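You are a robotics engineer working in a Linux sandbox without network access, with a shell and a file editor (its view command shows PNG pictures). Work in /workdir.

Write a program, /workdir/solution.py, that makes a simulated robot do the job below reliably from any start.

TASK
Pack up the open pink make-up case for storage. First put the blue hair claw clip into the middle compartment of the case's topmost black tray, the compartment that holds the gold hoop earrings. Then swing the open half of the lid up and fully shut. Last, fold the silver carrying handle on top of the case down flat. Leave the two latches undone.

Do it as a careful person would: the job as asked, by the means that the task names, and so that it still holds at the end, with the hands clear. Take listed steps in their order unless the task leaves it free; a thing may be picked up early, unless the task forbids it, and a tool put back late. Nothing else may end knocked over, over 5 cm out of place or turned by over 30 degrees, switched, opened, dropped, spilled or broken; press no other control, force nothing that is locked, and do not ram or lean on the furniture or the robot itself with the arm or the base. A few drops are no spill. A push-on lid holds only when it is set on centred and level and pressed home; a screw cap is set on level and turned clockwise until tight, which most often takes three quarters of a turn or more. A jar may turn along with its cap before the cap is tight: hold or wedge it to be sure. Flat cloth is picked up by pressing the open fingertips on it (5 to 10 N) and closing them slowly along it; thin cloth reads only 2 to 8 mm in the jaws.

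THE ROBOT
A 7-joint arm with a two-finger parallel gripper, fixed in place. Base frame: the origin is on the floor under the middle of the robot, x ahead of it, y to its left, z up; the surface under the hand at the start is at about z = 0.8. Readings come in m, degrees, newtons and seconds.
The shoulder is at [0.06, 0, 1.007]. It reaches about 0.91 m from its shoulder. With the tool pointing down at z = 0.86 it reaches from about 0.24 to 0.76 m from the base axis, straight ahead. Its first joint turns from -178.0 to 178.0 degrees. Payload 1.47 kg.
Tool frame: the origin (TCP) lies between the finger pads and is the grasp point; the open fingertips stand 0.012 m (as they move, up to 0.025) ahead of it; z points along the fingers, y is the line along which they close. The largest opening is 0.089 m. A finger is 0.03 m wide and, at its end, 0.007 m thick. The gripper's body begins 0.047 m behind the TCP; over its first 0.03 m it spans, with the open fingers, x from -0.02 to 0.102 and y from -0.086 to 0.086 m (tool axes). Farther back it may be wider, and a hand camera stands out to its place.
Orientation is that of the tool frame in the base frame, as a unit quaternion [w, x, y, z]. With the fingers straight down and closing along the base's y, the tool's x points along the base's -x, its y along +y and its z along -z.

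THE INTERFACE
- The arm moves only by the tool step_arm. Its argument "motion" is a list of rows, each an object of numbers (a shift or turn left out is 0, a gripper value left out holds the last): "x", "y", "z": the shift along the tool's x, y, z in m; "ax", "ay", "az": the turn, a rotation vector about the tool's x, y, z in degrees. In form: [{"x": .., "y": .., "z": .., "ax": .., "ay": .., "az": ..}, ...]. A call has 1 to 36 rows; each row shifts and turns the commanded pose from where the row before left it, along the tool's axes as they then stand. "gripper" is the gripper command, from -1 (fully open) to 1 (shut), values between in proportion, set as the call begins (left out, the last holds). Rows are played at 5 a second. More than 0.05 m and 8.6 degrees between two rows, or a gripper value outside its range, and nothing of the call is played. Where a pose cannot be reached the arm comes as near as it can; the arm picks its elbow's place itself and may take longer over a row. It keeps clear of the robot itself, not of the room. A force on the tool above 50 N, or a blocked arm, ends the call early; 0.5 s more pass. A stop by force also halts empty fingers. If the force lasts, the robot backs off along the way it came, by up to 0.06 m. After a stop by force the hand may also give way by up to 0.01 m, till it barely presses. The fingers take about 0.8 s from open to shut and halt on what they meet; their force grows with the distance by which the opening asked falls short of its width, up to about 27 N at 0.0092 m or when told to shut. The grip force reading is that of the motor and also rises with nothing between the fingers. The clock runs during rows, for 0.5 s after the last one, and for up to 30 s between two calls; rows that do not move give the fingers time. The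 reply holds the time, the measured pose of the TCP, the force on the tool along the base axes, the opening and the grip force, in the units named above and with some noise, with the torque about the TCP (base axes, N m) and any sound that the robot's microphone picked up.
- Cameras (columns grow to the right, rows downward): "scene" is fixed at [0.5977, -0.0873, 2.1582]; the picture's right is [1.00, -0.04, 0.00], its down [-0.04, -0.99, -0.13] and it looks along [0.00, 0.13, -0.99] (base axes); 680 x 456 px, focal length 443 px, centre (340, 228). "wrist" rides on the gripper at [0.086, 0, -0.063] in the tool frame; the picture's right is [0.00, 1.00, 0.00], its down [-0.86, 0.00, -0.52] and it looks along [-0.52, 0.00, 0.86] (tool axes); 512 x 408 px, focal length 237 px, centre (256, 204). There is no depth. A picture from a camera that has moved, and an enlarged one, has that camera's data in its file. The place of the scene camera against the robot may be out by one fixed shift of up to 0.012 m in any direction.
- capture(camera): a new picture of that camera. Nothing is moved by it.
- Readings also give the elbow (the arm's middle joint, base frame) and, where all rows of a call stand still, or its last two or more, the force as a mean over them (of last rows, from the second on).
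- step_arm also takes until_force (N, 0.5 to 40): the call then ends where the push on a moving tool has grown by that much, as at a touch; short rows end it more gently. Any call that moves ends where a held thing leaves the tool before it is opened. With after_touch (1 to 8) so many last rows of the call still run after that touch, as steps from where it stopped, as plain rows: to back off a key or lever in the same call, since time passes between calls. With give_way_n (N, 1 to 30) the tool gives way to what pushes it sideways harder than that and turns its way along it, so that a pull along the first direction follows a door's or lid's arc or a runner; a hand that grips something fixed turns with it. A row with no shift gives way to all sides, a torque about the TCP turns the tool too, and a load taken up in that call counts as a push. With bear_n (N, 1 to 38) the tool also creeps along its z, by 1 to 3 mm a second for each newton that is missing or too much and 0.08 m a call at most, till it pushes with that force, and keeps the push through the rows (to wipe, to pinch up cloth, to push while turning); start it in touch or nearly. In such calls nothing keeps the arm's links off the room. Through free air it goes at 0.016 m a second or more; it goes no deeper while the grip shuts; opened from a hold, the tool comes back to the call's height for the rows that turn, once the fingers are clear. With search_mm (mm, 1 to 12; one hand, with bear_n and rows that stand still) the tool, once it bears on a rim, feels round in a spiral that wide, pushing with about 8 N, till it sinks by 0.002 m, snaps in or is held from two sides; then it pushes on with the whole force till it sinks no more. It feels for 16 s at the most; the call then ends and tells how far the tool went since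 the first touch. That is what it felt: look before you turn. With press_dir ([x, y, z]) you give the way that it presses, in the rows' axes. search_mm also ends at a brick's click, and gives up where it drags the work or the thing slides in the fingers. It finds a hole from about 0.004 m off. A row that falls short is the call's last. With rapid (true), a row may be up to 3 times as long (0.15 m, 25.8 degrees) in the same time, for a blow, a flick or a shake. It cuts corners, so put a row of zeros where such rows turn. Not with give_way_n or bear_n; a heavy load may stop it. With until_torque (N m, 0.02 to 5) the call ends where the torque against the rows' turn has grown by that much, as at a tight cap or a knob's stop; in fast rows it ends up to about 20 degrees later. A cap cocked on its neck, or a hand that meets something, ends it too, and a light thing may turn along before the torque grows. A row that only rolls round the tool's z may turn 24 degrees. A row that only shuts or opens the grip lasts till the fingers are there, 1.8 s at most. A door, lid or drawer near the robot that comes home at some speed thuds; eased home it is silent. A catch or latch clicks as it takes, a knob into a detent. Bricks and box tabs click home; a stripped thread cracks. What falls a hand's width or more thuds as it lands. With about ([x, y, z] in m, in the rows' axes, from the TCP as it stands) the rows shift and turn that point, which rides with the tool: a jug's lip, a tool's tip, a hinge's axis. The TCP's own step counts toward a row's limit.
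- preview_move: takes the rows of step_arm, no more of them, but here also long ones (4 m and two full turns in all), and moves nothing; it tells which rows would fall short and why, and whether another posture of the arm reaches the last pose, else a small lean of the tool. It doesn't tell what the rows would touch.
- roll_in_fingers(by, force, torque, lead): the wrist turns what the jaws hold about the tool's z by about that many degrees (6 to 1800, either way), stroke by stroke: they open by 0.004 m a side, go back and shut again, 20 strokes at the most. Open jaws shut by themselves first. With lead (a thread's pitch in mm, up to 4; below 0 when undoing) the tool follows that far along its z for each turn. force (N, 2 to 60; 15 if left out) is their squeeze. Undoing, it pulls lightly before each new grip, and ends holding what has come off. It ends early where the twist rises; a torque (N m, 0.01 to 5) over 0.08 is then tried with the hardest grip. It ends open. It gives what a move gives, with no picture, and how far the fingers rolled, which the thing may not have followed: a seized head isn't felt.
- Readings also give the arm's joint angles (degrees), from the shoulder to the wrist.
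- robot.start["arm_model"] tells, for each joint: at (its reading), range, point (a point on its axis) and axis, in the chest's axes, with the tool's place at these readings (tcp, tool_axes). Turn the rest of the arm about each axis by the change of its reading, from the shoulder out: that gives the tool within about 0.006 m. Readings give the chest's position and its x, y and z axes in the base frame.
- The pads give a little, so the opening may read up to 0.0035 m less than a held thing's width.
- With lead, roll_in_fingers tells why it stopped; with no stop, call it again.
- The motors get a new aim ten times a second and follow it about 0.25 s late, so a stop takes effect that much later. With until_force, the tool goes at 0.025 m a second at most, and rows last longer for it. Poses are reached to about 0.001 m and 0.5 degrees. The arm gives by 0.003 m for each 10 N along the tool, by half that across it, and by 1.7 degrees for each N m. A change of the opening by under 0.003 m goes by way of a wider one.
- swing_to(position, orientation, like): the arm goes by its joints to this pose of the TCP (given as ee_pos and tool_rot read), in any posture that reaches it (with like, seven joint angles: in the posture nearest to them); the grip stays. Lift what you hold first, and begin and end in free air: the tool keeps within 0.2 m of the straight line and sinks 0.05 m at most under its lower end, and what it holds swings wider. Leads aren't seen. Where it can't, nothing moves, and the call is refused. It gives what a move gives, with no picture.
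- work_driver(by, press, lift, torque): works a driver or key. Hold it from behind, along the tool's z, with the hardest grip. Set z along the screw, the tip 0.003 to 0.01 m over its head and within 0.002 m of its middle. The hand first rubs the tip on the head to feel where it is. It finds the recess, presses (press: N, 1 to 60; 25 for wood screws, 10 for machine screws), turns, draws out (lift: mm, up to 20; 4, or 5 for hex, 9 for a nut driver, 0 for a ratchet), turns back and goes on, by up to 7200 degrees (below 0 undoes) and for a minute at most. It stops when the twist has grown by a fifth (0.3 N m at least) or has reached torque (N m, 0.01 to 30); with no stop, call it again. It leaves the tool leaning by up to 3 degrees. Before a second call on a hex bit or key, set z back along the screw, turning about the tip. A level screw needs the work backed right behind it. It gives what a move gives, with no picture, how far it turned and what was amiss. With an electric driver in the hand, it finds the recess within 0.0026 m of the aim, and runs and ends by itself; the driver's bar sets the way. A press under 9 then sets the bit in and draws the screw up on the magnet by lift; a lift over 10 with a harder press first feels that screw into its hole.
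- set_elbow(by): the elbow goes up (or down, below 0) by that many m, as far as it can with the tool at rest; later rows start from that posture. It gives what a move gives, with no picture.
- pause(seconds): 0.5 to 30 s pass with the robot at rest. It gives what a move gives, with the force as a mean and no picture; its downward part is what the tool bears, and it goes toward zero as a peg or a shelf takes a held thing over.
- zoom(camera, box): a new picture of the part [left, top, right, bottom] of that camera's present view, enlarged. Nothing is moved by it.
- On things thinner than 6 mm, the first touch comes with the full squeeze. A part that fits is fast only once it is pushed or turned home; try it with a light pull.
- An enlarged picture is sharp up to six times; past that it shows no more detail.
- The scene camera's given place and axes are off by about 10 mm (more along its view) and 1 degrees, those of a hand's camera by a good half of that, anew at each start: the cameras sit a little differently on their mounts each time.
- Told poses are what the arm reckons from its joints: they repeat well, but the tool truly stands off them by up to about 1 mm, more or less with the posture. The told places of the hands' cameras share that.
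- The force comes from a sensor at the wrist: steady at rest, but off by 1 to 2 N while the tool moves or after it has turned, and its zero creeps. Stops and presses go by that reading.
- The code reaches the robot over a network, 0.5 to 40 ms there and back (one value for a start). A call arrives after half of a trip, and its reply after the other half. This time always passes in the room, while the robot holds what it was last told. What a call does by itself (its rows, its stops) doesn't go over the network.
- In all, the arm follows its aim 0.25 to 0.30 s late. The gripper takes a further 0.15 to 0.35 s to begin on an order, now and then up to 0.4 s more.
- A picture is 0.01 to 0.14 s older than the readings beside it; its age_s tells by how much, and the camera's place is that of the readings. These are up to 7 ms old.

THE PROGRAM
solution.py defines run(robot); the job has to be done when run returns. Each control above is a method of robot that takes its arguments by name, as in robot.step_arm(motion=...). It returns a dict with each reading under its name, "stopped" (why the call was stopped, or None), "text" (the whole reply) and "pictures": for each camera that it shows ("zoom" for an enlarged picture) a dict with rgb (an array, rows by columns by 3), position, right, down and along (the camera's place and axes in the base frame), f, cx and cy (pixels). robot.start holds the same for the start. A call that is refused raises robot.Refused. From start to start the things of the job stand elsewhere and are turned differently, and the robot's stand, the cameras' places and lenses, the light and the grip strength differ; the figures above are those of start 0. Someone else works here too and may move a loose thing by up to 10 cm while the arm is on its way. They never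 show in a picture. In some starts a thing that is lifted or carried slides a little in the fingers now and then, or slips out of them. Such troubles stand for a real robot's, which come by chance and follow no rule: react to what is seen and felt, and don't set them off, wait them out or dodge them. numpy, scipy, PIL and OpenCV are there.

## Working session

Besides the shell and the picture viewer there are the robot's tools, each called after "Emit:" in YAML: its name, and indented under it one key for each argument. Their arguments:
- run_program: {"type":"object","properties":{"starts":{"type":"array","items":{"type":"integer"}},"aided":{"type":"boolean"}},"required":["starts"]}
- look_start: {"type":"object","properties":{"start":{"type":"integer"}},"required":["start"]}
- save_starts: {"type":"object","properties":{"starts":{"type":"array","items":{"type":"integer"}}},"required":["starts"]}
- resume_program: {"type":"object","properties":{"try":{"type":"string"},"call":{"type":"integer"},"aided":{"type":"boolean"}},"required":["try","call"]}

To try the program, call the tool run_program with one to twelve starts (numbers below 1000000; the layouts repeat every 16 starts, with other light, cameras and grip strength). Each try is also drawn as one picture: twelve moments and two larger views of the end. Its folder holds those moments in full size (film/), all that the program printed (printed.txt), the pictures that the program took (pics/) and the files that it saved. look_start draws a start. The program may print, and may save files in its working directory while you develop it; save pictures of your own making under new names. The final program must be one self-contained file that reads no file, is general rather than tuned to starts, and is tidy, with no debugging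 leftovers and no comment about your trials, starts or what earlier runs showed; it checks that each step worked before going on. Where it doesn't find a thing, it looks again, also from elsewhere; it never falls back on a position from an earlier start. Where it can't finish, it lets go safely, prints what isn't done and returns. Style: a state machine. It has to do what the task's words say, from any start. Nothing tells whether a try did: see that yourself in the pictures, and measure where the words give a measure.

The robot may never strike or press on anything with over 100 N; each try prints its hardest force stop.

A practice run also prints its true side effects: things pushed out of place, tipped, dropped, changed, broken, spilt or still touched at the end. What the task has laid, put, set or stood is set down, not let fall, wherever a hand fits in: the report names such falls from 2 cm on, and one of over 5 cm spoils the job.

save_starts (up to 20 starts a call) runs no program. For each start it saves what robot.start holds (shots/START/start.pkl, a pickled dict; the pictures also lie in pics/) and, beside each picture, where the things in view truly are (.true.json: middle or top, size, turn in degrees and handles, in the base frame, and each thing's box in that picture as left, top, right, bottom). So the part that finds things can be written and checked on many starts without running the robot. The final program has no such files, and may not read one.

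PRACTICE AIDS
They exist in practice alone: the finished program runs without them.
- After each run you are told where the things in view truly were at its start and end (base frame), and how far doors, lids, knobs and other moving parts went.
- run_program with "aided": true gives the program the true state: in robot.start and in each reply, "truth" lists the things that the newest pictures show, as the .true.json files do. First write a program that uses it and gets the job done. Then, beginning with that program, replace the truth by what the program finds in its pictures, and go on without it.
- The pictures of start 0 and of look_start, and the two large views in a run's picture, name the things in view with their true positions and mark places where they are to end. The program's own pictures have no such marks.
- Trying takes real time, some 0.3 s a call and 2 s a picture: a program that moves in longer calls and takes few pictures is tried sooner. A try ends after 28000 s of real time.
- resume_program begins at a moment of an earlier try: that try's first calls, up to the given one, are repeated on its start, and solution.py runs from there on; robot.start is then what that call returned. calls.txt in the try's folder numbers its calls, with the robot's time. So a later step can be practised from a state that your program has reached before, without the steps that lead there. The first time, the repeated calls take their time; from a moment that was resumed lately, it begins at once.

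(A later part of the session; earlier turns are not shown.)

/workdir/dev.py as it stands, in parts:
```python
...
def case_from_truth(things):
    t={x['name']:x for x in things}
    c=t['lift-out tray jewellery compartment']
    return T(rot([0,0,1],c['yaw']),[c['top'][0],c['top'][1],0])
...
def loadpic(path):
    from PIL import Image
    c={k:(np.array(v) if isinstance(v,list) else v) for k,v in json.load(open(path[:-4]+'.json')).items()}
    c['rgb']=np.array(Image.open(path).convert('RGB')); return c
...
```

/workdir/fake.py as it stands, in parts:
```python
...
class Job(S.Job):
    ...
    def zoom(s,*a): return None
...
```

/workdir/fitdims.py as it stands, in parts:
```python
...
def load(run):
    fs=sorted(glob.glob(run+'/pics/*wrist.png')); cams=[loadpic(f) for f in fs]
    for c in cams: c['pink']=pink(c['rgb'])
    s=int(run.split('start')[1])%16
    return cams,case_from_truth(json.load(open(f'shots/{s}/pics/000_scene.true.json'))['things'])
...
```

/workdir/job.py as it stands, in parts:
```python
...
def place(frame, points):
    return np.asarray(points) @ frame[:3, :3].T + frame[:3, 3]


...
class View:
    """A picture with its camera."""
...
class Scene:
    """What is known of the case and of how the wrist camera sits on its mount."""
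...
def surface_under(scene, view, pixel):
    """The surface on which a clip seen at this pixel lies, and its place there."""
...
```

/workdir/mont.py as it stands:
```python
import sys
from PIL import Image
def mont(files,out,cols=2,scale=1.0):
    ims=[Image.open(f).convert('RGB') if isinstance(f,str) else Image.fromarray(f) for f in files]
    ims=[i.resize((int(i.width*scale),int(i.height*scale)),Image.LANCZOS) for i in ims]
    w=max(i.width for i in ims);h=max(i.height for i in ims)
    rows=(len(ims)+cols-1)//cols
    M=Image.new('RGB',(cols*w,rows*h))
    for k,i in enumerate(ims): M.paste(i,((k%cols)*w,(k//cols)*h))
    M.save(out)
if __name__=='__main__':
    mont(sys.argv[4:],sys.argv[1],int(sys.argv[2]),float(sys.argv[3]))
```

Emit:
run_program:
  starts: [36,37,38,39,41,43,45,47,51,52,54,55]

```text
start 36: the program ran to its end; ended at 151 s after 74 calls; force stops 0; side effects: none; picture: runs/016_start36/film.png
truly, at the start (base frame, m): hair claw clip middle [0.385, -0.135, 0.816], turned -129.0 degrees; lift-out tray jewellery compartment top [0.525, -0.426, 1.121], turned -45.0 degrees; make-up case plain lid middle [0.298, -0.653, 0.992], turned to 92.0 degrees (shut 0.0, open 92.0); make-up case handle middle [0.54, -0.411, 1.324], turned to 0.0 degrees (shut 0.0, open 88.0); make-up case left latch middle [0.451, -0.301, 1.288], turned to 120.0 degrees (shut 0.0, open 120.0)
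truly, at the end (base frame, m): make-up case plain lid middle [0.455, -0.496, 1.139], turned to -0.0 degrees (shut 0.0, open 92.0); make-up case handle middle [0.579, -0.371, 1.27], turned to 88.0 degrees (shut 0.0, open 88.0); make-up case left latch middle [0.451, -0.301, 1.288], turned to 120.0 degrees (shut 0.0, open 120.0); lift-out tray middle [0.525, -0.426, 1.144], turned -45.0 degrees; make-up case handle lid middle [0.594, -0.356, 1.14], turned to -0.0 degrees (shut 0.0, open 92.0)
truly, parts that move: make-up case plain lid turns from 0 (shut) to 92 (open) degrees: 92 at the start, -0 to 92 on the way, -0 at the end; make-up case handle turns from 0 (shut) to 88 (open) degrees: 0 at the start, 0 to 88 on the way, 88 at the end; make-up case left latch turns from 0 (shut) to 120 (open) degrees: 120 at the start, 120 to 120 on the way, 120 at the end; eyeshadow palette lid turns from 0 (shut) to 120 (open) degrees: -0 at the start, -0 to -0 on the way, -0 at the end; make-up case handle lid turns from 0 (shut) to 92 (open) degrees: -0 at the start, -0 to -0 on the way, -0 at the end; make-up case upper plain-side tray slides from 0 (shut) to 115 (open) mm: 0 at the start, 0 to 0 on the way, 0 at the end; make-up case upper handle-side tray slides from 0 (shut) to 115 (open) mm: 0 at the start, 0 to 0 on the way, 0 at the end; hair claw jaw turns from 0 (shut) to 50 (open) degrees: -0 at the start, -0 to -0 on the way, -0 at the end
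The case is packed.

start 37: the program ran to its end; ended at 182 s after 92 calls; force stops 0; side effects: none; picture: runs/016_start37/film.png
truly, at the start (base frame, m): hair claw clip middle [0.3, 0.024, 0.816], turned 149.0 degrees; lift-out tray jewellery compartment top [0.672, 0.17, 1.121], turned 0.0 degrees; make-up case plain lid middle [0.672, -0.151, 0.992], turned to 92.0 degrees (shut 0.0, open 92.0); make-up case handle middle [0.672, 0.191, 1.324], turned to 0.0 degrees (shut 0.0, open 88.0); blotting sheet box middle [0.553, 0.136, 1.132], turned -1.0 degrees; make-up case left latch middle [0.532, 0.206, 1.288], turned to 120.0 degrees (shut 0.0, open 120.0); nail gem box middle [0.553, 0.204, 1.132], turned 1.0 degrees; eyeshadow palette lid middle [0.606, 0.108, 1.052], turned to -0.0 degrees (shut 0.0, open 120.0); eyeshadow palette middle [0.606, 0.108, 1.043], turned 1.0 degrees; hoop earring middle [0.677, 0.133, 1.123], turned 10.0 degrees; lift-out tray middle [0.672, 0.17, 1.144], turned 0.0 degrees; earring card middle [0.672, 0.198, 1.121], turned 14.0 degrees; make-up case upper plain-side tray middle [0.672, 0.107, 1.045], slid to 0.0 (shut 0.0, open 0.115); make-up case handle lid middle [0.672, 0.268, 1.14], turned to -0.0 degrees (shut 0.0, open 92.0); make-up case lower plain-side tray middle [0.672, 0.107, 0.981], slid to 0.0 (shut 0.0, open 0.115); make-up case upper handle-side tray middle [0.672, 0.232, 1.045], slid to 0.0 (shut 0.0, open 0.115)
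truly, at the end (base frame, m): make-up case plain lid middle [0.672, 0.071, 1.139], turned to -0.0 degrees (shut 0.0, open 92.0); make-up case handle middle [0.672, 0.247, 1.27], turned to 88.0 degrees (shut 0.0, open 88.0); make-up case left latch middle [0.532, 0.206, 1.288], turned to 120.0 degrees (shut 0.0, open 120.0); lift-out tray middle [0.672, 0.17, 1.144], turned 0.0 degrees; make-up case handle lid middle [0.672, 0.268, 1.14], turned to -0.0 degrees (shut 0.0, open 92.0)
truly, parts that move: make-up case plain lid turns from 0 (shut) to 92 (open) degrees: 92 at the start, -0 to 92 on the way, -0 at the end; make-up case handle turns from 0 (shut) to 88 (open) degrees: 0 at the start, 0 to 88 on the way, 88 at the end; make-up case left latch turns from 0 (shut) to 120 (open) degrees: 120 at the start, 120 to 120 on the way, 120 at the end; eyeshadow palette lid turns from 0 (shut) to 120 (open) degrees: -0 at the start, -0 to -0 on the way, -0 at the end; make-up case upper plain-side tray slides from 0 (shut) to 115 (open) mm: 0 at the start, 0 to 0 on the way, 0 at the end; make-up case handle lid turns from 0 (shut) to 92 (open) degrees: -0 at the start, -0 to -0 on the way, -0 at the end; make-up case lower plain-side tray slides from 0 (shut) to 115 (open) mm: 0 at the start, 0 to 0 on the way, 0 at the end; make-up case upper handle-side tray slides from 0 (shut) to 115 (open) mm: 0 at the start, 0 to 0 on the way, 0 at the end
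pick_clip: the clip has not come up with the hand
The case is packed.

start 38: the program ran to its end; ended at 144 s after 74 calls; force stops 0; side effects: none; picture: runs/016_start38/film.png
truly, at the start (base frame, m): hair claw clip middle [0.39, 0.197, 0.816], turned -42.0 degrees; lift-out tray jewellery compartment top [0.722, 0.12, 1.121], turned 0.0 degrees; make-up case plain lid middle [0.722, -0.201, 0.992], turned to 92.0 degrees (shut 0.0, open 92.0); make-up case handle middle [0.722, 0.141, 1.324], turned to 0.0 degrees (shut 0.0, open 88.0); make-up case left latch middle [0.582, 0.156, 1.288], turned to 120.0 degrees (shut 0.0, open 120.0); blotting sheet box middle [0.603, 0.086, 1.132], turned -1.0 degrees; nail gem box middle [0.603, 0.154, 1.132], turned 1.0 degrees; eyeshadow palette lid middle [0.656, 0.058, 1.052], turned to -0.0 degrees (shut 0.0, open 120.0); eyeshadow palette middle [0.656, 0.058, 1.043], turned 1.0 degrees; lift-out tray middle [0.722, 0.12, 1.144], turned 0.0 degrees; hoop earring middle [0.727, 0.083, 1.123], turned 10.0 degrees; hoop earring middle [0.718, 0.151, 1.123], turned -90.0 degrees; earring card middle [0.722, 0.148, 1.121], turned 14.0 degrees; make-up case upper plain-side tray middle [0.722, 0.057, 1.045], slid to 0.0 (shut 0.0, open 0.115); make-up case handle lid middle [0.722, 0.218, 1.14], turned to -0.0 degrees (shut 0.0, open 92.0)
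truly, at the end (base frame, m): make-up case plain lid middle [0.722, 0.021, 1.139], turned to -0.0 degrees (shut 0.0, open 92.0); make-up case handle middle [0.722, 0.197, 1.27], turned to 88.0 degrees (shut 0.0, open 88.0); make-up case left latch middle [0.582, 0.156, 1.288], turned to 120.0 degrees (shut 0.0, open 120.0); nail gem box middle [0.603, 0.154, 1.132], turned 1.0 degrees; lift-out tray middle [0.722, 0.12, 1.144], turned 0.0 degrees; make-up case handle lid middle [0.722, 0.218, 1.14], turned to -0.0 degrees (shut 0.0, open 92.0)
truly, parts that move: make-up case plain lid turns from 0 (shut) to 92 (open) degrees: 92 at the start, -0 to 92 on the way, -0 at the end; make-up case handle turns from 0 (shut) to 88 (open) degrees: 0 at the start, 0 to 88 on the way, 88 at the end; make-up case left latch turns from 0 (shut) to 120 (open) degrees: 120 at the start, 120 to 120 on the way, 120 at the end; eyeshadow palette lid turns from 0 (shut) to 120 (open) degrees: -0 at the start, -0 to -0 on the way, -0 at the end; make-up case upper plain-side tray slides from 0 (shut) to 115 (open) mm: 0 at the start, 0 to 0 on the way, 0 at the end; make-up case handle lid turns from 0 (shut) to 92 (open) degrees: -0 at the start, -0 to -0 on the way, -0 at the end; make-up case upper handle-side tray slides from 0 (shut) to 115 (open) mm: 0 at the start, 0 to 0 on the way, 0 at the end; hair claw jaw turns from 0 (shut) to 50 (open) degrees: -0 at the start, -0 to -0 on the way, -0 at the end
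The case is packed.

start 39: the program ran to its end; ended at 149 s after 74 calls; force stops 0; side effects: none; picture: runs/016_start39/film.png
truly, at the start (base frame, m): hair claw clip middle [0.202, -0.269, 0.816], turned -167.0 degrees; lift-out tray jewellery compartment top [0.525, -0.426, 1.121], turned -45.0 degrees; make-up case plain lid middle [0.298, -0.653, 0.992], turned to 92.0 degrees (shut 0.0, open 92.0); make-up case handle middle [0.54, -0.411, 1.324], turned to 0.0 degrees (shut 0.0, open 88.0); make-up case left latch middle [0.451, -0.301, 1.288], turned to 120.0 degrees (shut 0.0, open 120.0); nail gem box middle [0.465, -0.317, 1.132], turned -44.0 degrees; blotting sheet box middle [0.416, -0.366, 1.132], turned -46.0 degrees
truly, at the end (base frame, m): make-up case plain lid middle [0.455, -0.496, 1.139], turned to -0.0 degrees (shut 0.0, open 92.0); make-up case handle middle [0.579, -0.371, 1.27], turned to 88.0 degrees (shut 0.0, open 88.0); make-up case left latch middle [0.451, -0.301, 1.288], turned to 120.0 degrees (shut 0.0, open 120.0); lift-out tray middle [0.525, -0.426, 1.144], turned -45.0 degrees; make-up case handle lid middle [0.594, -0.356, 1.14], turned to -0.0 degrees (shut 0.0, open 92.0)
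truly, parts that move: make-up case plain lid turns from 0 (shut) to 92 (open) degrees: 92 at the start, -0 to 92 on the way, -0 at the end; make-up case handle turns from 0 (shut) to 88 (open) degrees: 0 at the start, 0 to 88 on the way, 88 at the end; make-up case left latch turns from 0 (shut) to 120 (open) degrees: 120 at the start, 120 to 120 on the way, 120 at the end; eyeshadow palette lid turns from 0 (shut) to 120 (open) degrees: -0 at the start, -0 to -0 on the way, -0 at the end; make-up case handle lid turns from 0 (shut) to 92 (open) degrees: -0 at the start, -0 to -0 on the way, -0 at the end; make-up case upper plain-side tray slides from 0 (shut) to 115 (open) mm: 0 at the start, 0 to 0 on the way, 0 at the end; make-up case lower plain-side tray slides from 0 (shut) to 115 (open) mm: 0 at the start, 0 to 0 on the way, 0 at the end; make-up case upper handle-side tray slides from 0 (shut) to 115 (open) mm: 0 at the start, 0 to 0 on the way, 0 at the end
The case is packed.

start 41: the program ran to its end; ended at 169 s after 75 calls; force stops 0; side effects: none; picture: runs/016_start41/film.png
truly, at the start (base frame, m): hair claw clip middle [0.367, 0.099, 0.816], turned -163.0 degrees; lift-out tray jewellery compartment top [0.622, 0.17, 1.121], turned 0.0 degrees; make-up case plain lid middle [0.622, -0.151, 0.992], turned to 92.0 degrees (shut 0.0, open 92.0); make-up case handle middle [0.622, 0.191, 1.324], turned to 0.0 degrees (shut 0.0, open 88.0); blotting sheet box middle [0.503, 0.136, 1.132], turned -1.0 degrees; nail gem box middle [0.503, 0.204, 1.132], turned 1.0 degrees; eyeshadow palette lid middle [0.556, 0.108, 1.052], turned to -0.0 degrees (shut 0.0, open 120.0); eyeshadow palette middle [0.556, 0.108, 1.043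], turned 1.0 degrees; hoop earring middle [0.627, 0.133, 1.123], turned 10.0 degrees; lift-out tray middle [0.622, 0.17, 1.144], turned 0.0 degrees; hoop earring middle [0.618, 0.201, 1.123], turned -90.0 degrees; earring card middle [0.622, 0.198, 1.121], turned 14.0 degrees; make-up case upper plain-side tray middle [0.622, 0.107, 1.045], slid to 0.0 (shut 0.0, open 0.115); make-up case handle lid middle [0.622, 0.268, 1.14], turned to -0.0 degrees (shut 0.0, open 92.0); blusher compact lid middle [0.688, 0.108, 1.052], turned to -0.0 degrees (shut 0.0, open 120.0); make-up case upper handle-side tray middle [0.622, 0.232, 1.045], slid to 0.0 (shut 0.0, open 0.115)
truly, at the end (base frame, m): make-up case plain lid middle [0.622, 0.071, 1.139], turned to -0.0 degrees (shut 0.0, open 92.0); make-up case handle middle [0.622, 0.247, 1.27], turned to 88.0 degrees (shut 0.0, open 88.0); make-up case left latch middle [0.482, 0.206, 1.288], turned to 120.0 degrees (shut 0.0, open 120.0); lift-out tray middle [0.622, 0.17, 1.144], turned 0.0 degrees; make-up case handle lid middle [0.622, 0.268, 1.14], turned to -0.0 degrees (shut 0.0, open 92.0)
truly, parts that move: make-up case plain lid turns from 0 (shut) to 92 (open) degrees: 92 at the start, -0 to 92 on the way, -0 at the end; make-up case handle turns from 0 (shut) to 88 (open) degrees: 0 at the start, 0 to 88 on the way, 88 at the end; eyeshadow palette lid turns from 0 (shut) to 120 (open) degrees: -0 at the start, -0 to -0 on the way, -0 at the end; make-up case upper plain-side tray slides from 0 (shut) to 115 (open) mm: 0 at the start, 0 to 0 on the way, 0 at the end; make-up case handle lid turns from 0 (shut) to 92 (open) degrees: -0 at the start, -0 to -0 on the way, -0 at the end; blusher compact lid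 turns from 0 (shut) to 120 (open) degrees: -0 at the start, -0 to -0 on the way, -0 at the end; make-up case upper handle-side tray slides from 0 (shut) to 115 (open) mm: 0 at the start, 0 to 0 on the way, 0 at the end; make-up case left latch turns from 0 (shut) to 120 (open) degrees: 120 at the start, 120 to 120 on the way, 120 at the end
The case is packed.

start 43: the program ran to its end; ended at 153 s after 74 calls; force stops 0; side effects: none; picture: runs/016_start43/film.png
truly, at the start (base frame, m): hair claw clip middle [0.27, 0.409, 0.816], turned 115.0 degrees; lift-out tray jewellery compartment top [0.622, 0.22, 1.121], turned 0.0 degrees; make-up case plain lid middle [0.622, -0.101, 0.992], turned to 92.0 degrees (shut 0.0, open 92.0); make-up case handle middle [0.622, 0.241, 1.324], turned to 0.0 degrees (shut 0.0, open 88.0); blotting sheet box middle [0.503, 0.186, 1.132], turned -1.0 degrees; make-up case left latch middle [0.482, 0.256, 1.288], turned to 120.0 degrees (shut 0.0, open 120.0); eyeshadow palette lid middle [0.556, 0.158, 1.052], turned to -0.0 degrees (shut 0.0, open 120.0); eyeshadow palette middle [0.556, 0.158, 1.043], turned 1.0 degrees; hoop earring middle [0.627, 0.183, 1.123], turned 10.0 degrees; lift-out tray middle [0.622, 0.22, 1.144], turned 0.0 degrees; hoop earring middle [0.618, 0.251, 1.123], turned -90.0 degrees; make-up case upper plain-side tray middle [0.622, 0.157, 1.045], slid to 0.0 (shut 0.0, open 0.115); earring card middle [0.622, 0.248, 1.121], turned 14.0 degrees; make-up case handle lid middle [0.622, 0.318, 1.14], turned to -0.0 degrees (shut 0.0, open 92.0); make-up case lower plain-side tray middle [0.622, 0.157, 0.981], slid to 0.0 (shut 0.0, open 0.115); make-up case upper handle-side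 tray middle [0.622, 0.282, 1.045], slid to 0.0 (shut 0.0, open 0.115)
truly, at the end (base frame, m): make-up case plain lid middle [0.622, 0.121, 1.139], turned to -0.0 degrees (shut 0.0, open 92.0); make-up case handle middle [0.622, 0.297, 1.27], turned to 88.0 degrees (shut 0.0, open 88.0); make-up case left latch middle [0.482, 0.256, 1.288], turned to 120.0 degrees (shut 0.0, open 120.0); lift-out tray middle [0.622, 0.22, 1.144], turned 0.0 degrees; make-up case handle lid middle [0.622, 0.318, 1.14], turned to -0.0 degrees (shut 0.0, open 92.0)
truly, parts that move: make-up case plain lid turns from 0 (shut) to 92 (open) degrees: 92 at the start, -0 to 92 on the way, -0 at the end; make-up case handle turns from 0 (shut) to 88 (open) degrees: 0 at the start, 0 to 88 on the way, 88 at the end; make-up case left latch turns from 0 (shut) to 120 (open) degrees: 120 at the start, 120 to 120 on the way, 120 at the end; eyeshadow palette lid turns from 0 (shut) to 120 (open) degrees: -0 at the start, -0 to -0 on the way, -0 at the end; make-up case upper plain-side tray slides from 0 (shut) to 115 (open) mm: 0 at the start, 0 to 0 on the way, 0 at the end; make-up case handle lid turns from 0 (shut) to 92 (open) degrees: -0 at the start, -0 to -0 on the way, -0 at the end; make-up case lower plain-side tray slides from 0 (shut) to 115 (open) mm: 0 at the start, 0 to 0 on the way, 0 at the end; make-up case upper handle-side tray slides from 0 (shut) to 115 (open) mm: 0 at the start, 0 to 0 on the way, 0 at the end
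The case is packed.

start 45: the program ran to its end; ended at 154 s after 74 calls; force stops 0; side effects: none; picture: runs/016_start45/film.png
truly, at the start (base frame, m): hair claw clip middle [0.325, 0.06, 0.816], turned 37.0 degrees; lift-out tray jewellery compartment top [0.672, 0.27, 1.121], turned 0.0 degrees; make-up case plain lid middle [0.672, -0.051, 0.992], turned to 92.0 degrees (shut 0.0, open 92.0); make-up case handle middle [0.672, 0.291, 1.324], turned to 0.0 degrees (shut 0.0, open 88.0); blotting sheet box middle [0.553, 0.236, 1.132], turned -1.0 degrees; make-up case left latch middle [0.532, 0.306, 1.288], turned to 120.0 degrees (shut 0.0, open 120.0); nail gem box middle [0.553, 0.304, 1.132], turned 1.0 degrees; eyeshadow palette lid middle [0.606, 0.208, 1.052], turned to -0.0 degrees (shut 0.0, open 120.0); eyeshadow palette middle [0.606, 0.208, 1.043], turned 1.0 degrees; hoop earring middle [0.677, 0.233, 1.123], turned 10.0 degrees; lift-out tray middle [0.672, 0.27, 1.144], turned 0.0 degrees; make-up case upper plain-side tray middle [0.672, 0.207, 1.045], slid to 0.0 (shut 0.0, open 0.115); hoop earring middle [0.668, 0.301, 1.123], turned -90.0 degrees; earring card middle [0.672, 0.298, 1.121], turned 14.0 degrees; make-up case lower plain-side tray middle [0.672, 0.207, 0.981], slid to 0.0 (shut 0.0, open 0.115); make-up case handle lid middle [0.672, 0.368, 1.14], turned to -0.0 degrees (shut 0.0, open 92.0)
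truly, at the end (base frame, m): make-up case plain lid middle [0.672, 0.171, 1.139], turned to -0.0 degrees (shut 0.0, open 92.0); make-up case handle middle [0.672, 0.347, 1.27], turned to 88.0 degrees (shut 0.0, open 88.0); make-up case left latch middle [0.532, 0.306, 1.288], turned to 120.0 degrees (shut 0.0, open 120.0); nail gem box middle [0.553, 0.304, 1.132], turned 1.0 degrees; lift-out tray middle [0.672, 0.27, 1.144], turned 0.0 degrees; make-up case handle lid middle [0.672, 0.368, 1.14], turned to -0.0 degrees (shut 0.0, open 92.0)
truly, parts that move: make-up case plain lid turns from 0 (shut) to 92 (open) degrees: 92 at the start, -0 to 92 on the way, -0 at the end; make-up case handle turns from 0 (shut) to 88 (open) degrees: 0 at the start, 0 to 88 on the way, 88 at the end; make-up case left latch turns from 0 (shut) to 120 (open) degrees: 120 at the start, 120 to 120 on the way, 120 at the end; eyeshadow palette lid turns from 0 (shut) to 120 (open) degrees: -0 at the start, -0 to -0 on the way, -0 at the end; make-up case upper plain-side tray slides from 0 (shut) to 115 (open) mm: 0 at the start, 0 to 0 on the way, 0 at the end; make-up case lower plain-side tray slides from 0 (shut) to 115 (open) mm: 0 at the start, 0 to 0 on the way, 0 at the end; make-up case handle lid turns from 0 (shut) to 92 (open) degrees: -0 at the start, -0 to -0 on the way, -0 at the end; make-up case upper handle-side tray slides from 0 (shut) to 115 (open) mm: 0 at the start, 0 to 0 on the way, 0 at the end
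The case is packed.

start 47: the program ran to its end; ended at 149 s after 74 calls; force stops 0; side effects: none; picture: runs/016_start47/film.png
truly, at the start (base frame, m): hair claw clip middle [0.322, 0.229, 0.816], turned 114.0 degrees; lift-out tray jewellery compartment top [0.672, 0.17, 1.121], turned 0.0 degrees; make-up case plain lid middle [0.672, -0.151, 0.992], turned to 92.0 degrees (shut 0.0, open 92.0); make-up case handle middle [0.672, 0.191, 1.324], turned to 0.0 degrees (shut 0.0, open 88.0); blotting sheet box middle [0.553, 0.136, 1.132], turned -1.0 degrees; make-up case left latch middle [0.532, 0.206, 1.288], turned to 120.0 degrees (shut 0.0, open 120.0); nail gem box middle [0.553, 0.204, 1.132], turned 1.0 degrees; eyeshadow palette lid middle [0.606, 0.108, 1.052], turned to -0.0 degrees (shut 0.0, open 120.0); eyeshadow palette middle [0.606, 0.108, 1.043], turned 1.0 degrees; hoop earring middle [0.677, 0.133, 1.123], turned 10.0 degrees; lift-out tray middle [0.672, 0.17, 1.144], turned 0.0 degrees; hoop earring middle [0.668, 0.201, 1.123], turned -90.0 degrees; earring card middle [0.672, 0.198, 1.121], turned 14.0 degrees; make-up case upper plain-side tray middle [0.672, 0.107, 1.045], slid to 0.0 (shut 0.0, open 0.115); make-up case handle lid middle [0.672, 0.268, 1.14], turned to -0.0 degrees (shut 0.0, open 92.0); make-up case upper handle-side tray middle [0.672, 0.232, 1.045], slid to 0.0 (shut 0.0, open 0.115)
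truly, at the end (base frame, m): make-up case plain lid middle [0.672, 0.071, 1.139], turned to -0.0 degrees (shut 0.0, open 92.0); make-up case handle middle [0.672, 0.247, 1.27], turned to 88.0 degrees (shut 0.0, open 88.0); make-up case left latch middle [0.532, 0.206, 1.288], turned to 120.0 degrees (shut 0.0, open 120.0); lift-out tray middle [0.672, 0.17, 1.144], turned 0.0 degrees; make-up case handle lid middle [0.672, 0.268, 1.14], turned to -0.0 degrees (shut 0.0, open 92.0)
truly, parts that move: make-up case plain lid turns from 0 (shut) to 92 (open) degrees: 92 at the start, -0 to 92 on the way, -0 at the end; make-up case handle turns from 0 (shut) to 88 (open) degrees: 0 at the start, 0 to 88 on the way, 88 at the end; make-up case left latch turns from 0 (shut) to 120 (open) degrees: 120 at the start, 120 to 120 on the way, 120 at the end; eyeshadow palette lid turns from 0 (shut) to 120 (open) degrees: -0 at the start, -0 to -0 on the way, -0 at the end; make-up case upper plain-side tray slides from 0 (shut) to 115 (open) mm: 0 at the start, 0 to 0 on the way, 0 at the end; make-up case handle lid turns from 0 (shut) to 92 (open) degrees: -0 at the start, -0 to -0 on the way, -0 at the end; make-up case upper handle-side tray slides from 0 (shut) to 115 (open) mm: 0 at the start, 0 to 0 on the way, 0 at the end; make-up case lower plain-side tray slides from 0 (shut) to 115 (open) mm: 0 at the start, 0 to 0 on the way, 0 at the end
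The case is packed.

start 51: the program ran to its end; ended at 148 s after 74 calls; force stops 0; side effects: none; picture: runs/016_start51/film.png
truly, at the start (base frame, m): hair claw clip middle [0.373, 0.45, 0.816], turned 140.0 degrees; lift-out tray jewellery compartment top [0.672, 0.22, 1.121], turned 0.0 degrees; make-up case plain lid middle [0.672, -0.101, 0.992], turned to 92.0 degrees (shut 0.0, open 92.0); make-up case handle middle [0.672, 0.241, 1.324], turned to 0.0 degrees (shut 0.0, open 88.0); blotting sheet box middle [0.553, 0.186, 1.132], turned -1.0 degrees; make-up case left latch middle [0.532, 0.256, 1.288], turned to 120.0 degrees (shut 0.0, open 120.0); nail gem box middle [0.553, 0.254, 1.132], turned 1.0 degrees; eyeshadow palette lid middle [0.606, 0.158, 1.052], turned to -0.0 degrees (shut 0.0, open 120.0); eyeshadow palette middle [0.606, 0.158, 1.043], turned 1.0 degrees; hoop earring middle [0.677, 0.183, 1.123], turned 10.0 degrees; lift-out tray middle [0.672, 0.22, 1.144], turned 0.0 degrees; hoop earring middle [0.668, 0.251, 1.123], turned -90.0 degrees; make-up case upper plain-side tray middle [0.672, 0.157, 1.045], slid to 0.0 (shut 0.0, open 0.115); earring card middle [0.672, 0.248, 1.121], turned 14.0 degrees; make-up case handle lid middle [0.672, 0.318, 1.14], turned to -0.0 degrees (shut 0.0, open 92.0); make-up case lower plain-side tray middle [0.672, 0.157, 0.981], slid to 0.0 (shut 0.0, open 0.115)
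truly, at the end (base frame, m): make-up case plain lid middle [0.672, 0.121, 1.139], turned to -0.0 degrees (shut 0.0, open 92.0); make-up case handle middle [0.672, 0.297, 1.27], turned to 88.0 degrees (shut 0.0, open 88.0); make-up case left latch middle [0.532, 0.256, 1.288], turned to 120.0 degrees (shut 0.0, open 120.0); nail gem box middle [0.553, 0.254, 1.132], turned 1.0 degrees; lift-out tray middle [0.672, 0.22, 1.144], turned 0.0 degrees; make-up case handle lid middle [0.672, 0.318, 1.14], turned to -0.0 degrees (shut 0.0, open 92.0)
truly, parts that move: make-up case plain lid turns from 0 (shut) to 92 (open) degrees: 92 at the start, -0 to 92 on the way, -0 at the end; make-up case handle turns from 0 (shut) to 88 (open) degrees: 0 at the start, 0 to 88 on the way, 88 at the end; make-up case left latch turns from 0 (shut) to 120 (open) degrees: 120 at the start, 120 to 120 on the way, 120 at the end; eyeshadow palette lid turns from 0 (shut) to 120 (open) degrees: -0 at the start, -0 to -0 on the way, -0 at the end; make-up case upper plain-side tray slides from 0 (shut) to 115 (open) mm: 0 at the start, 0 to 0 on the way, 0 at the end; make-up case handle lid turns from 0 (shut) to 92 (open) degrees: -0 at the start, -0 to -0 on the way, -0 at the end; make-up case lower plain-side tray slides from 0 (shut) to 115 (open) mm: 0 at the start, 0 to 0 on the way, 0 at the end; make-up case upper handle-side tray slides from 0 (shut) to 115 (open) mm: 0 at the start, 0 to 0 on the way, 0 at the end
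The case is packed.

start 52: the program ran to its end; ended at 150 s after 74 calls; force stops 0; side effects: none; picture: runs/016_start52/film.png
truly, at the start (base frame, m): hair claw clip middle [0.385, -0.135, 0.816], turned -129.0 degrees; lift-out tray jewellery compartment top [0.525, -0.426, 1.121], turned -45.0 degrees; make-up case plain lid middle [0.298, -0.653, 0.992], turned to 92.0 degrees (shut 0.0, open 92.0); make-up case handle middle [0.54, -0.411, 1.324], turned to 0.0 degrees (shut 0.0, open 88.0); make-up case left latch middle [0.451, -0.301, 1.288], turned to 120.0 degrees (shut 0.0, open 120.0); nail gem box middle [0.465, -0.317, 1.132], turned -44.0 degrees
truly, at the end (base frame, m): make-up case plain lid middle [0.455, -0.496, 1.139], turned to -0.0 degrees (shut 0.0, open 92.0); make-up case handle middle [0.579, -0.371, 1.27], turned to 88.0 degrees (shut 0.0, open 88.0); make-up case left latch middle [0.451, -0.301, 1.288], turned to 120.0 degrees (shut 0.0, open 120.0); nail gem box middle [0.465, -0.317, 1.132], turned -44.0 degrees; lift-out tray middle [0.525, -0.426, 1.144], turned -45.0 degrees; make-up case handle lid middle [0.594, -0.356, 1.14], turned to -0.0 degrees (shut 0.0, open 92.0)
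truly, parts that move: make-up case plain lid turns from 0 (shut) to 92 (open) degrees: 92 at the start, -0 to 92 on the way, -0 at the end; make-up case handle turns from 0 (shut) to 88 (open) degrees: 0 at the start, 0 to 88 on the way, 88 at the end; make-up case left latch turns from 0 (shut) to 120 (open) degrees: 120 at the start, 120 to 120 on the way, 120 at the end; eyeshadow palette lid turns from 0 (shut) to 120 (open) degrees: -0 at the start, -0 to -0 on the way, -0 at the end; make-up case handle lid turns from 0 (shut) to 92 (open) degrees: -0 at the start, -0 to -0 on the way, -0 at the end; make-up case upper plain-side tray slides from 0 (shut) to 115 (open) mm: 0 at the start, 0 to 0 on the way, 0 at the end; make-up case upper handle-side tray slides from 0 (shut) to 115 (open) mm: 0 at the start, 0 to 0 on the way, 0 at the end; hair claw jaw turns from 0 (shut) to 50 (open) degrees: -0 at the start, -0 to -0 on the way, -0 at the end
The case is packed.

start 54: the program ran to its end; ended at 147 s after 74 calls; force stops 0; side effects: none; picture: runs/016_start54/film.png
truly, at the start (base frame, m): hair claw clip middle [0.39, 0.197, 0.816], turned -42.0 degrees; lift-out tray jewellery compartment top [0.722, 0.12, 1.121], turned 0.0 degrees; make-up case plain lid middle [0.722, -0.201, 0.992], turned to 92.0 degrees (shut 0.0, open 92.0); make-up case handle middle [0.722, 0.141, 1.324], turned to 0.0 degrees (shut 0.0, open 88.0); make-up case left latch middle [0.582, 0.156, 1.288], turned to 120.0 degrees (shut 0.0, open 120.0); blotting sheet box middle [0.603, 0.086, 1.132], turned -1.0 degrees; nail gem box middle [0.603, 0.154, 1.132], turned 1.0 degrees; eyeshadow palette lid middle [0.656, 0.058, 1.052], turned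 to -0.0 degrees (shut 0.0, open 120.0); eyeshadow palette middle [0.656, 0.058, 1.043], turned 1.0 degrees; lift-out tray middle [0.722, 0.12, 1.144], turned 0.0 degrees; hoop earring middle [0.727, 0.083, 1.123], turned 10.0 degrees; hoop earring middle [0.718, 0.151, 1.123], turned -90.0 degrees; earring card middle [0.722, 0.148, 1.121], turned 14.0 degrees; make-up case upper plain-side tray middle [0.722, 0.057, 1.045], slid to 0.0 (shut 0.0, open 0.115); make-up case handle lid middle [0.722, 0.218, 1.14], turned to -0.0 degrees (shut 0.0, open 92.0)
truly, at the end (base frame, m): make-up case plain lid middle [0.722, 0.021, 1.139], turned to -0.0 degrees (shut 0.0, open 92.0); make-up case handle middle [0.722, 0.197, 1.27], turned to 88.0 degrees (shut 0.0, open 88.0); make-up case left latch middle [0.582, 0.156, 1.288], turned to 120.0 degrees (shut 0.0, open 120.0); lift-out tray middle [0.722, 0.12, 1.144], turned 0.0 degrees; make-up case handle lid middle [0.722, 0.218, 1.14], turned to -0.0 degrees (shut 0.0, open 92.0)
truly, parts that move: make-up case plain lid turns from 0 (shut) to 92 (open) degrees: 92 at the start, -0 to 92 on the way, -0 at the end; make-up case handle turns from 0 (shut) to 88 (open) degrees: 0 at the start, 0 to 88 on the way, 88 at the end; make-up case left latch turns from 0 (shut) to 120 (open) degrees: 120 at the start, 120 to 120 on the way, 120 at the end; eyeshadow palette lid turns from 0 (shut) to 120 (open) degrees: -0 at the start, -0 to -0 on the way, -0 at the end; make-up case upper plain-side tray slides from 0 (shut) to 115 (open) mm: 0 at the start, 0 to 0 on the way, 0 at the end; make-up case handle lid turns from 0 (shut) to 92 (open) degrees: -0 at the start, -0 to -0 on the way, -0 at the end; hair claw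 jaw turns from 0 (shut) to 50 (open) degrees: -0 at the start, -0 to -0 on the way, -0 at the end; bronzer compact lid turns from 0 (shut) to 120 (open) degrees: -0 at the start, -0 to -0 on the way, -0 at the end
The case is packed.

start 55: the program ran to its end; ended at 150 s after 74 calls; force stops 0; side effects: none; picture: runs/016_start55/film.png
truly, at the start (base frame, m): hair claw clip middle [0.202, -0.269, 0.816], turned -167.0 degrees; lift-out tray jewellery compartment top [0.525, -0.426, 1.121], turned -45.0 degrees; make-up case plain lid middle [0.298, -0.653, 0.992], turned to 92.0 degrees (shut 0.0, open 92.0); make-up case handle middle [0.54, -0.411, 1.324], turned to 0.0 degrees (shut 0.0, open 88.0); make-up case left latch middle [0.451, -0.301, 1.288], turned to 120.0 degrees (shut 0.0, open 120.0); nail gem box middle [0.465, -0.317, 1.132], turned -44.0 degrees; blotting sheet box middle [0.416, -0.366, 1.132], turned -46.0 degrees
truly, at the end (base frame, m): make-up case plain lid middle [0.455, -0.496, 1.139], turned to -0.0 degrees (shut 0.0, open 92.0); make-up case handle middle [0.579, -0.371, 1.27], turned to 88.0 degrees (shut 0.0, open 88.0); make-up case left latch middle [0.451, -0.301, 1.288], turned to 120.0 degrees (shut 0.0, open 120.0); lift-out tray middle [0.525, -0.426, 1.144], turned -45.0 degrees; make-up case handle lid middle [0.594, -0.356, 1.14], turned to -0.0 degrees (shut 0.0, open 92.0)
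truly, parts that move: make-up case plain lid turns from 0 (shut) to 92 (open) degrees: 92 at the start, -0 to 92 on the way, -0 at the end; make-up case handle turns from 0 (shut) to 88 (open) degrees: 0 at the start, 0 to 88 on the way, 88 at the end; make-up case left latch turns from 0 (shut) to 120 (open) degrees: 120 at the start, 120 to 120 on the way, 120 at the end; eyeshadow palette lid turns from 0 (shut) to 120 (open) degrees: -0 at the start, -0 to -0 on the way, -0 at the end; make-up case handle lid turns from 0 (shut) to 92 (open) degrees: -0 at the start, -0 to -0 on the way, -0 at the end; make-up case upper plain-side tray slides from 0 (shut) to 115 (open) mm: 0 at the start, 0 to 0 on the way, 0 at the end; make-up case upper handle-side tray slides from 0 (shut) to 115 (open) mm: 0 at the start, 0 to 0 on the way, 0 at the end; hair claw jaw turns from 0 (shut) to 50 (open) degrees: -0 at the start, -0 to -0 on the way, -0 at the end
The case is packed.
```

```bash
cd /workdir && for d in runs/016_*; do ls $d/pics/*zoom.png | tail -3 | head -1; done > /tmp/l.txt; python3 mont.py /tmp/m.png 4 0.6 $(cat /tmp/l.txt); cut -c1-200 runs/016_start37/calls.txt | sed -n 20,56p; ls runs/016_start37/pics/*zoom.png; python3 mont.py /tmp/m2.png 4 0.6 $(ls runs/016_start37/pics/*.png | grep -v scene | sed -n 7,14p)
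```

```text
20 25.6 s set_elbow
21 29.0 s preview_move
22 35.6 s step_arm
23 37.5 s step_arm
24 37.5 s capture
25 37.6 s zoom
26 38.4 s step_arm
27 42.5 s step_arm
28 45.1 s step_arm
29 48.8 s step_arm
30 51.3 s step_arm
31 52.0 s step_arm
32 53.6 s set_elbow
33 55.5 s step_arm
34 55.6 s preview_move
35 61.3 s step_arm
36 61.4 s capture
37 61.4 s zoom
38 62.4 s set_elbow
39 62.9 s preview_move
40 67.5 s step_arm
41 69.6 s step_arm
42 69.6 s capture
43 69.7 s zoom
44 70.5 s step_arm
45 74.7 s step_arm
46 77.2 s step_arm
47 80.5 s step_arm
48 80.7 s preview_move
49 82.6 s step_arm
50 82.6 s capture
51 86.5 s step_arm
52 89.4 s step_arm
53 93.4 s step_arm
54 95.8 s step_arm
55 98.1 s step_arm
56 99.2 s step_arm
runs/016_start37/pics/022_zoom.png
runs/016_start37/pics/029_zoom.png
runs/016_start37/pics/045_zoom.png
runs/016_start37/pics/052_zoom.png
runs/016_start37/pics/076_zoom.png
runs/016_start37/pics/097_zoom.png
runs/016_start37/pics/111_zoom.png
```

View /tmp/m.png

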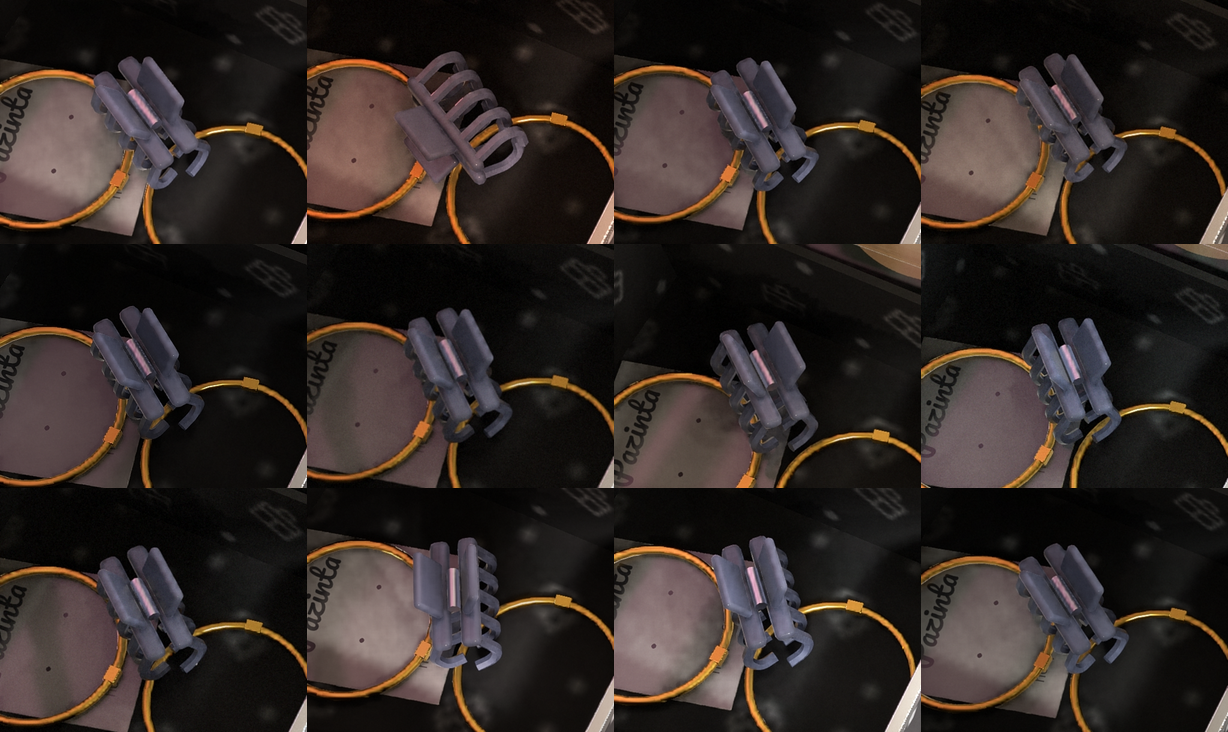

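View /tmp/m2.png

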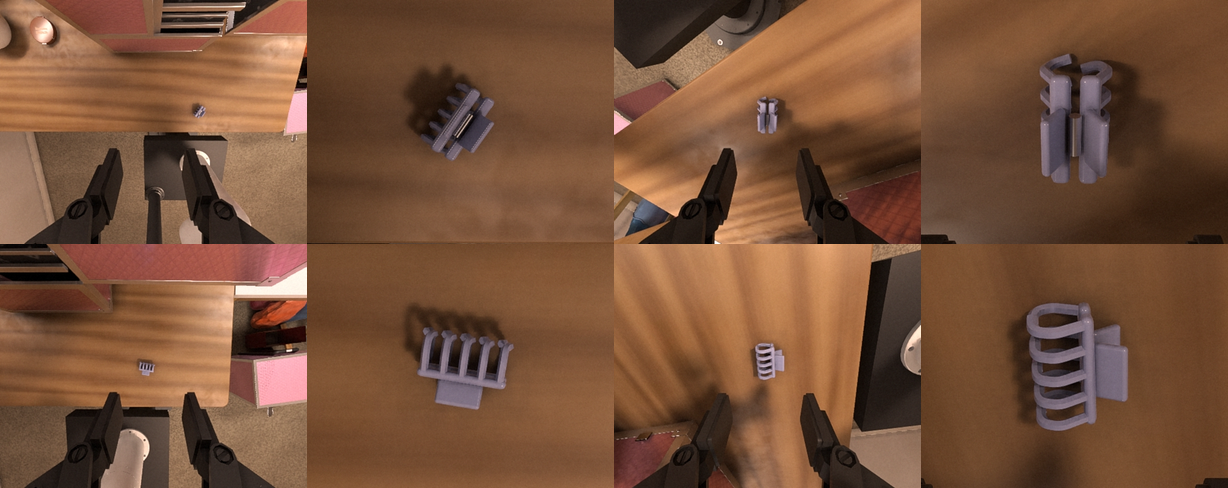

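```bash
cd /workdir && cat > where.py <<'E'
import sys,glob,json,numpy as np, job as S, dev
np.set_printoptions(precision=3,suppress=True,linewidth=170)
for d in sorted(glob.glob(f'/workdir/runs/{sys.argv[1]}_*')):
    n=int(d.split('start')[-1])%16
    th=json.load(open(f'/workdir/shots/{n}/pics/000_scene.true.json'))['things']+json.load(open(f'/workdir/shots/{n}/pics/000_wrist.true.json'))['things']
    C=dev.case_from_truth(th); C[2,3]=.8; yaw=np.degrees(np.arctan2(C[1,0],C[0,0]))
    sc=S.Scene([*C[:3,3],yaw,92,0,0,0,0,0,0])
    c=S.place(np.linalg.inv(C),[x for x in th if x['name']=='hair claw clip'][0]['centre'])
    out=[]
    for z in sorted(glob.glob(d+'/pics/*zoom.png'))[:-2]:
        v=S.View(dev.loadpic(z)); sf,spot=S.surface_under(sc,v,v.size/2)
        out.append(str(spot.round(2)) if sf else '?')
    print(d.split('/')[-1],c[:2].round(2),' '.join(out))
E
python3 where.py 016
```

```text
016_start36 [-0.3   0.11] [-0.3   0.11  0.02] [-0.3   0.1   0.02] [ 0.01 -0.    0.34]
016_start37 [-0.37 -0.15] [-0.38 -0.16  0.02] [-0.37 -0.15  0.02] [-0.34 -0.23  0.02] [-0.34 -0.23  0.02] [ 0.01 -0.01  0.34]
016_start38 [-0.33  0.08] [-0.33  0.08  0.02] [-0.33  0.08  0.02] [ 0.01 -0.01  0.34]
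016_start39 [-0.34 -0.12] [-0.34 -0.12  0.02] [-0.34 -0.12  0.02] [ 0.01 -0.01  0.34]
016_start41 [-0.26 -0.07] [-0.26 -0.07  0.02] [-0.25 -0.08  0.02] [ 0.01 -0.    0.34]
016_start43 [-0.35  0.19] [-0.35  0.2   0.02] [-0.35  0.18  0.02] [0.02 0.01 0.34]
016_start45 [-0.35 -0.21] [-0.34 -0.2   0.02] [-0.35 -0.2   0.02] [0.03 0.02 0.34]
016_start47 [-0.35  0.06] [-0.36  0.05  0.02] [-0.36  0.06  0.02] [ 0.02 -0.    0.34]
016_start51 [-0.3   0.23] [-0.3   0.23  0.02] [-0.3   0.22  0.02] [ 0.02 -0.    0.34]
016_start52 [-0.3   0.11] [-0.3   0.11  0.02] [-0.3   0.11  0.02] [ 0.01 -0.01  0.34]
016_start54 [-0.33  0.08] [-0.31  0.07  0.02] [-0.33  0.07  0.02] [ 0.03 -0.01  0.34]
016_start55 [-0.34 -0.12] [-0.34 -0.12  0.02] [-0.34 -0.12  0.02] [ 0.01 -0.01  0.34]
```

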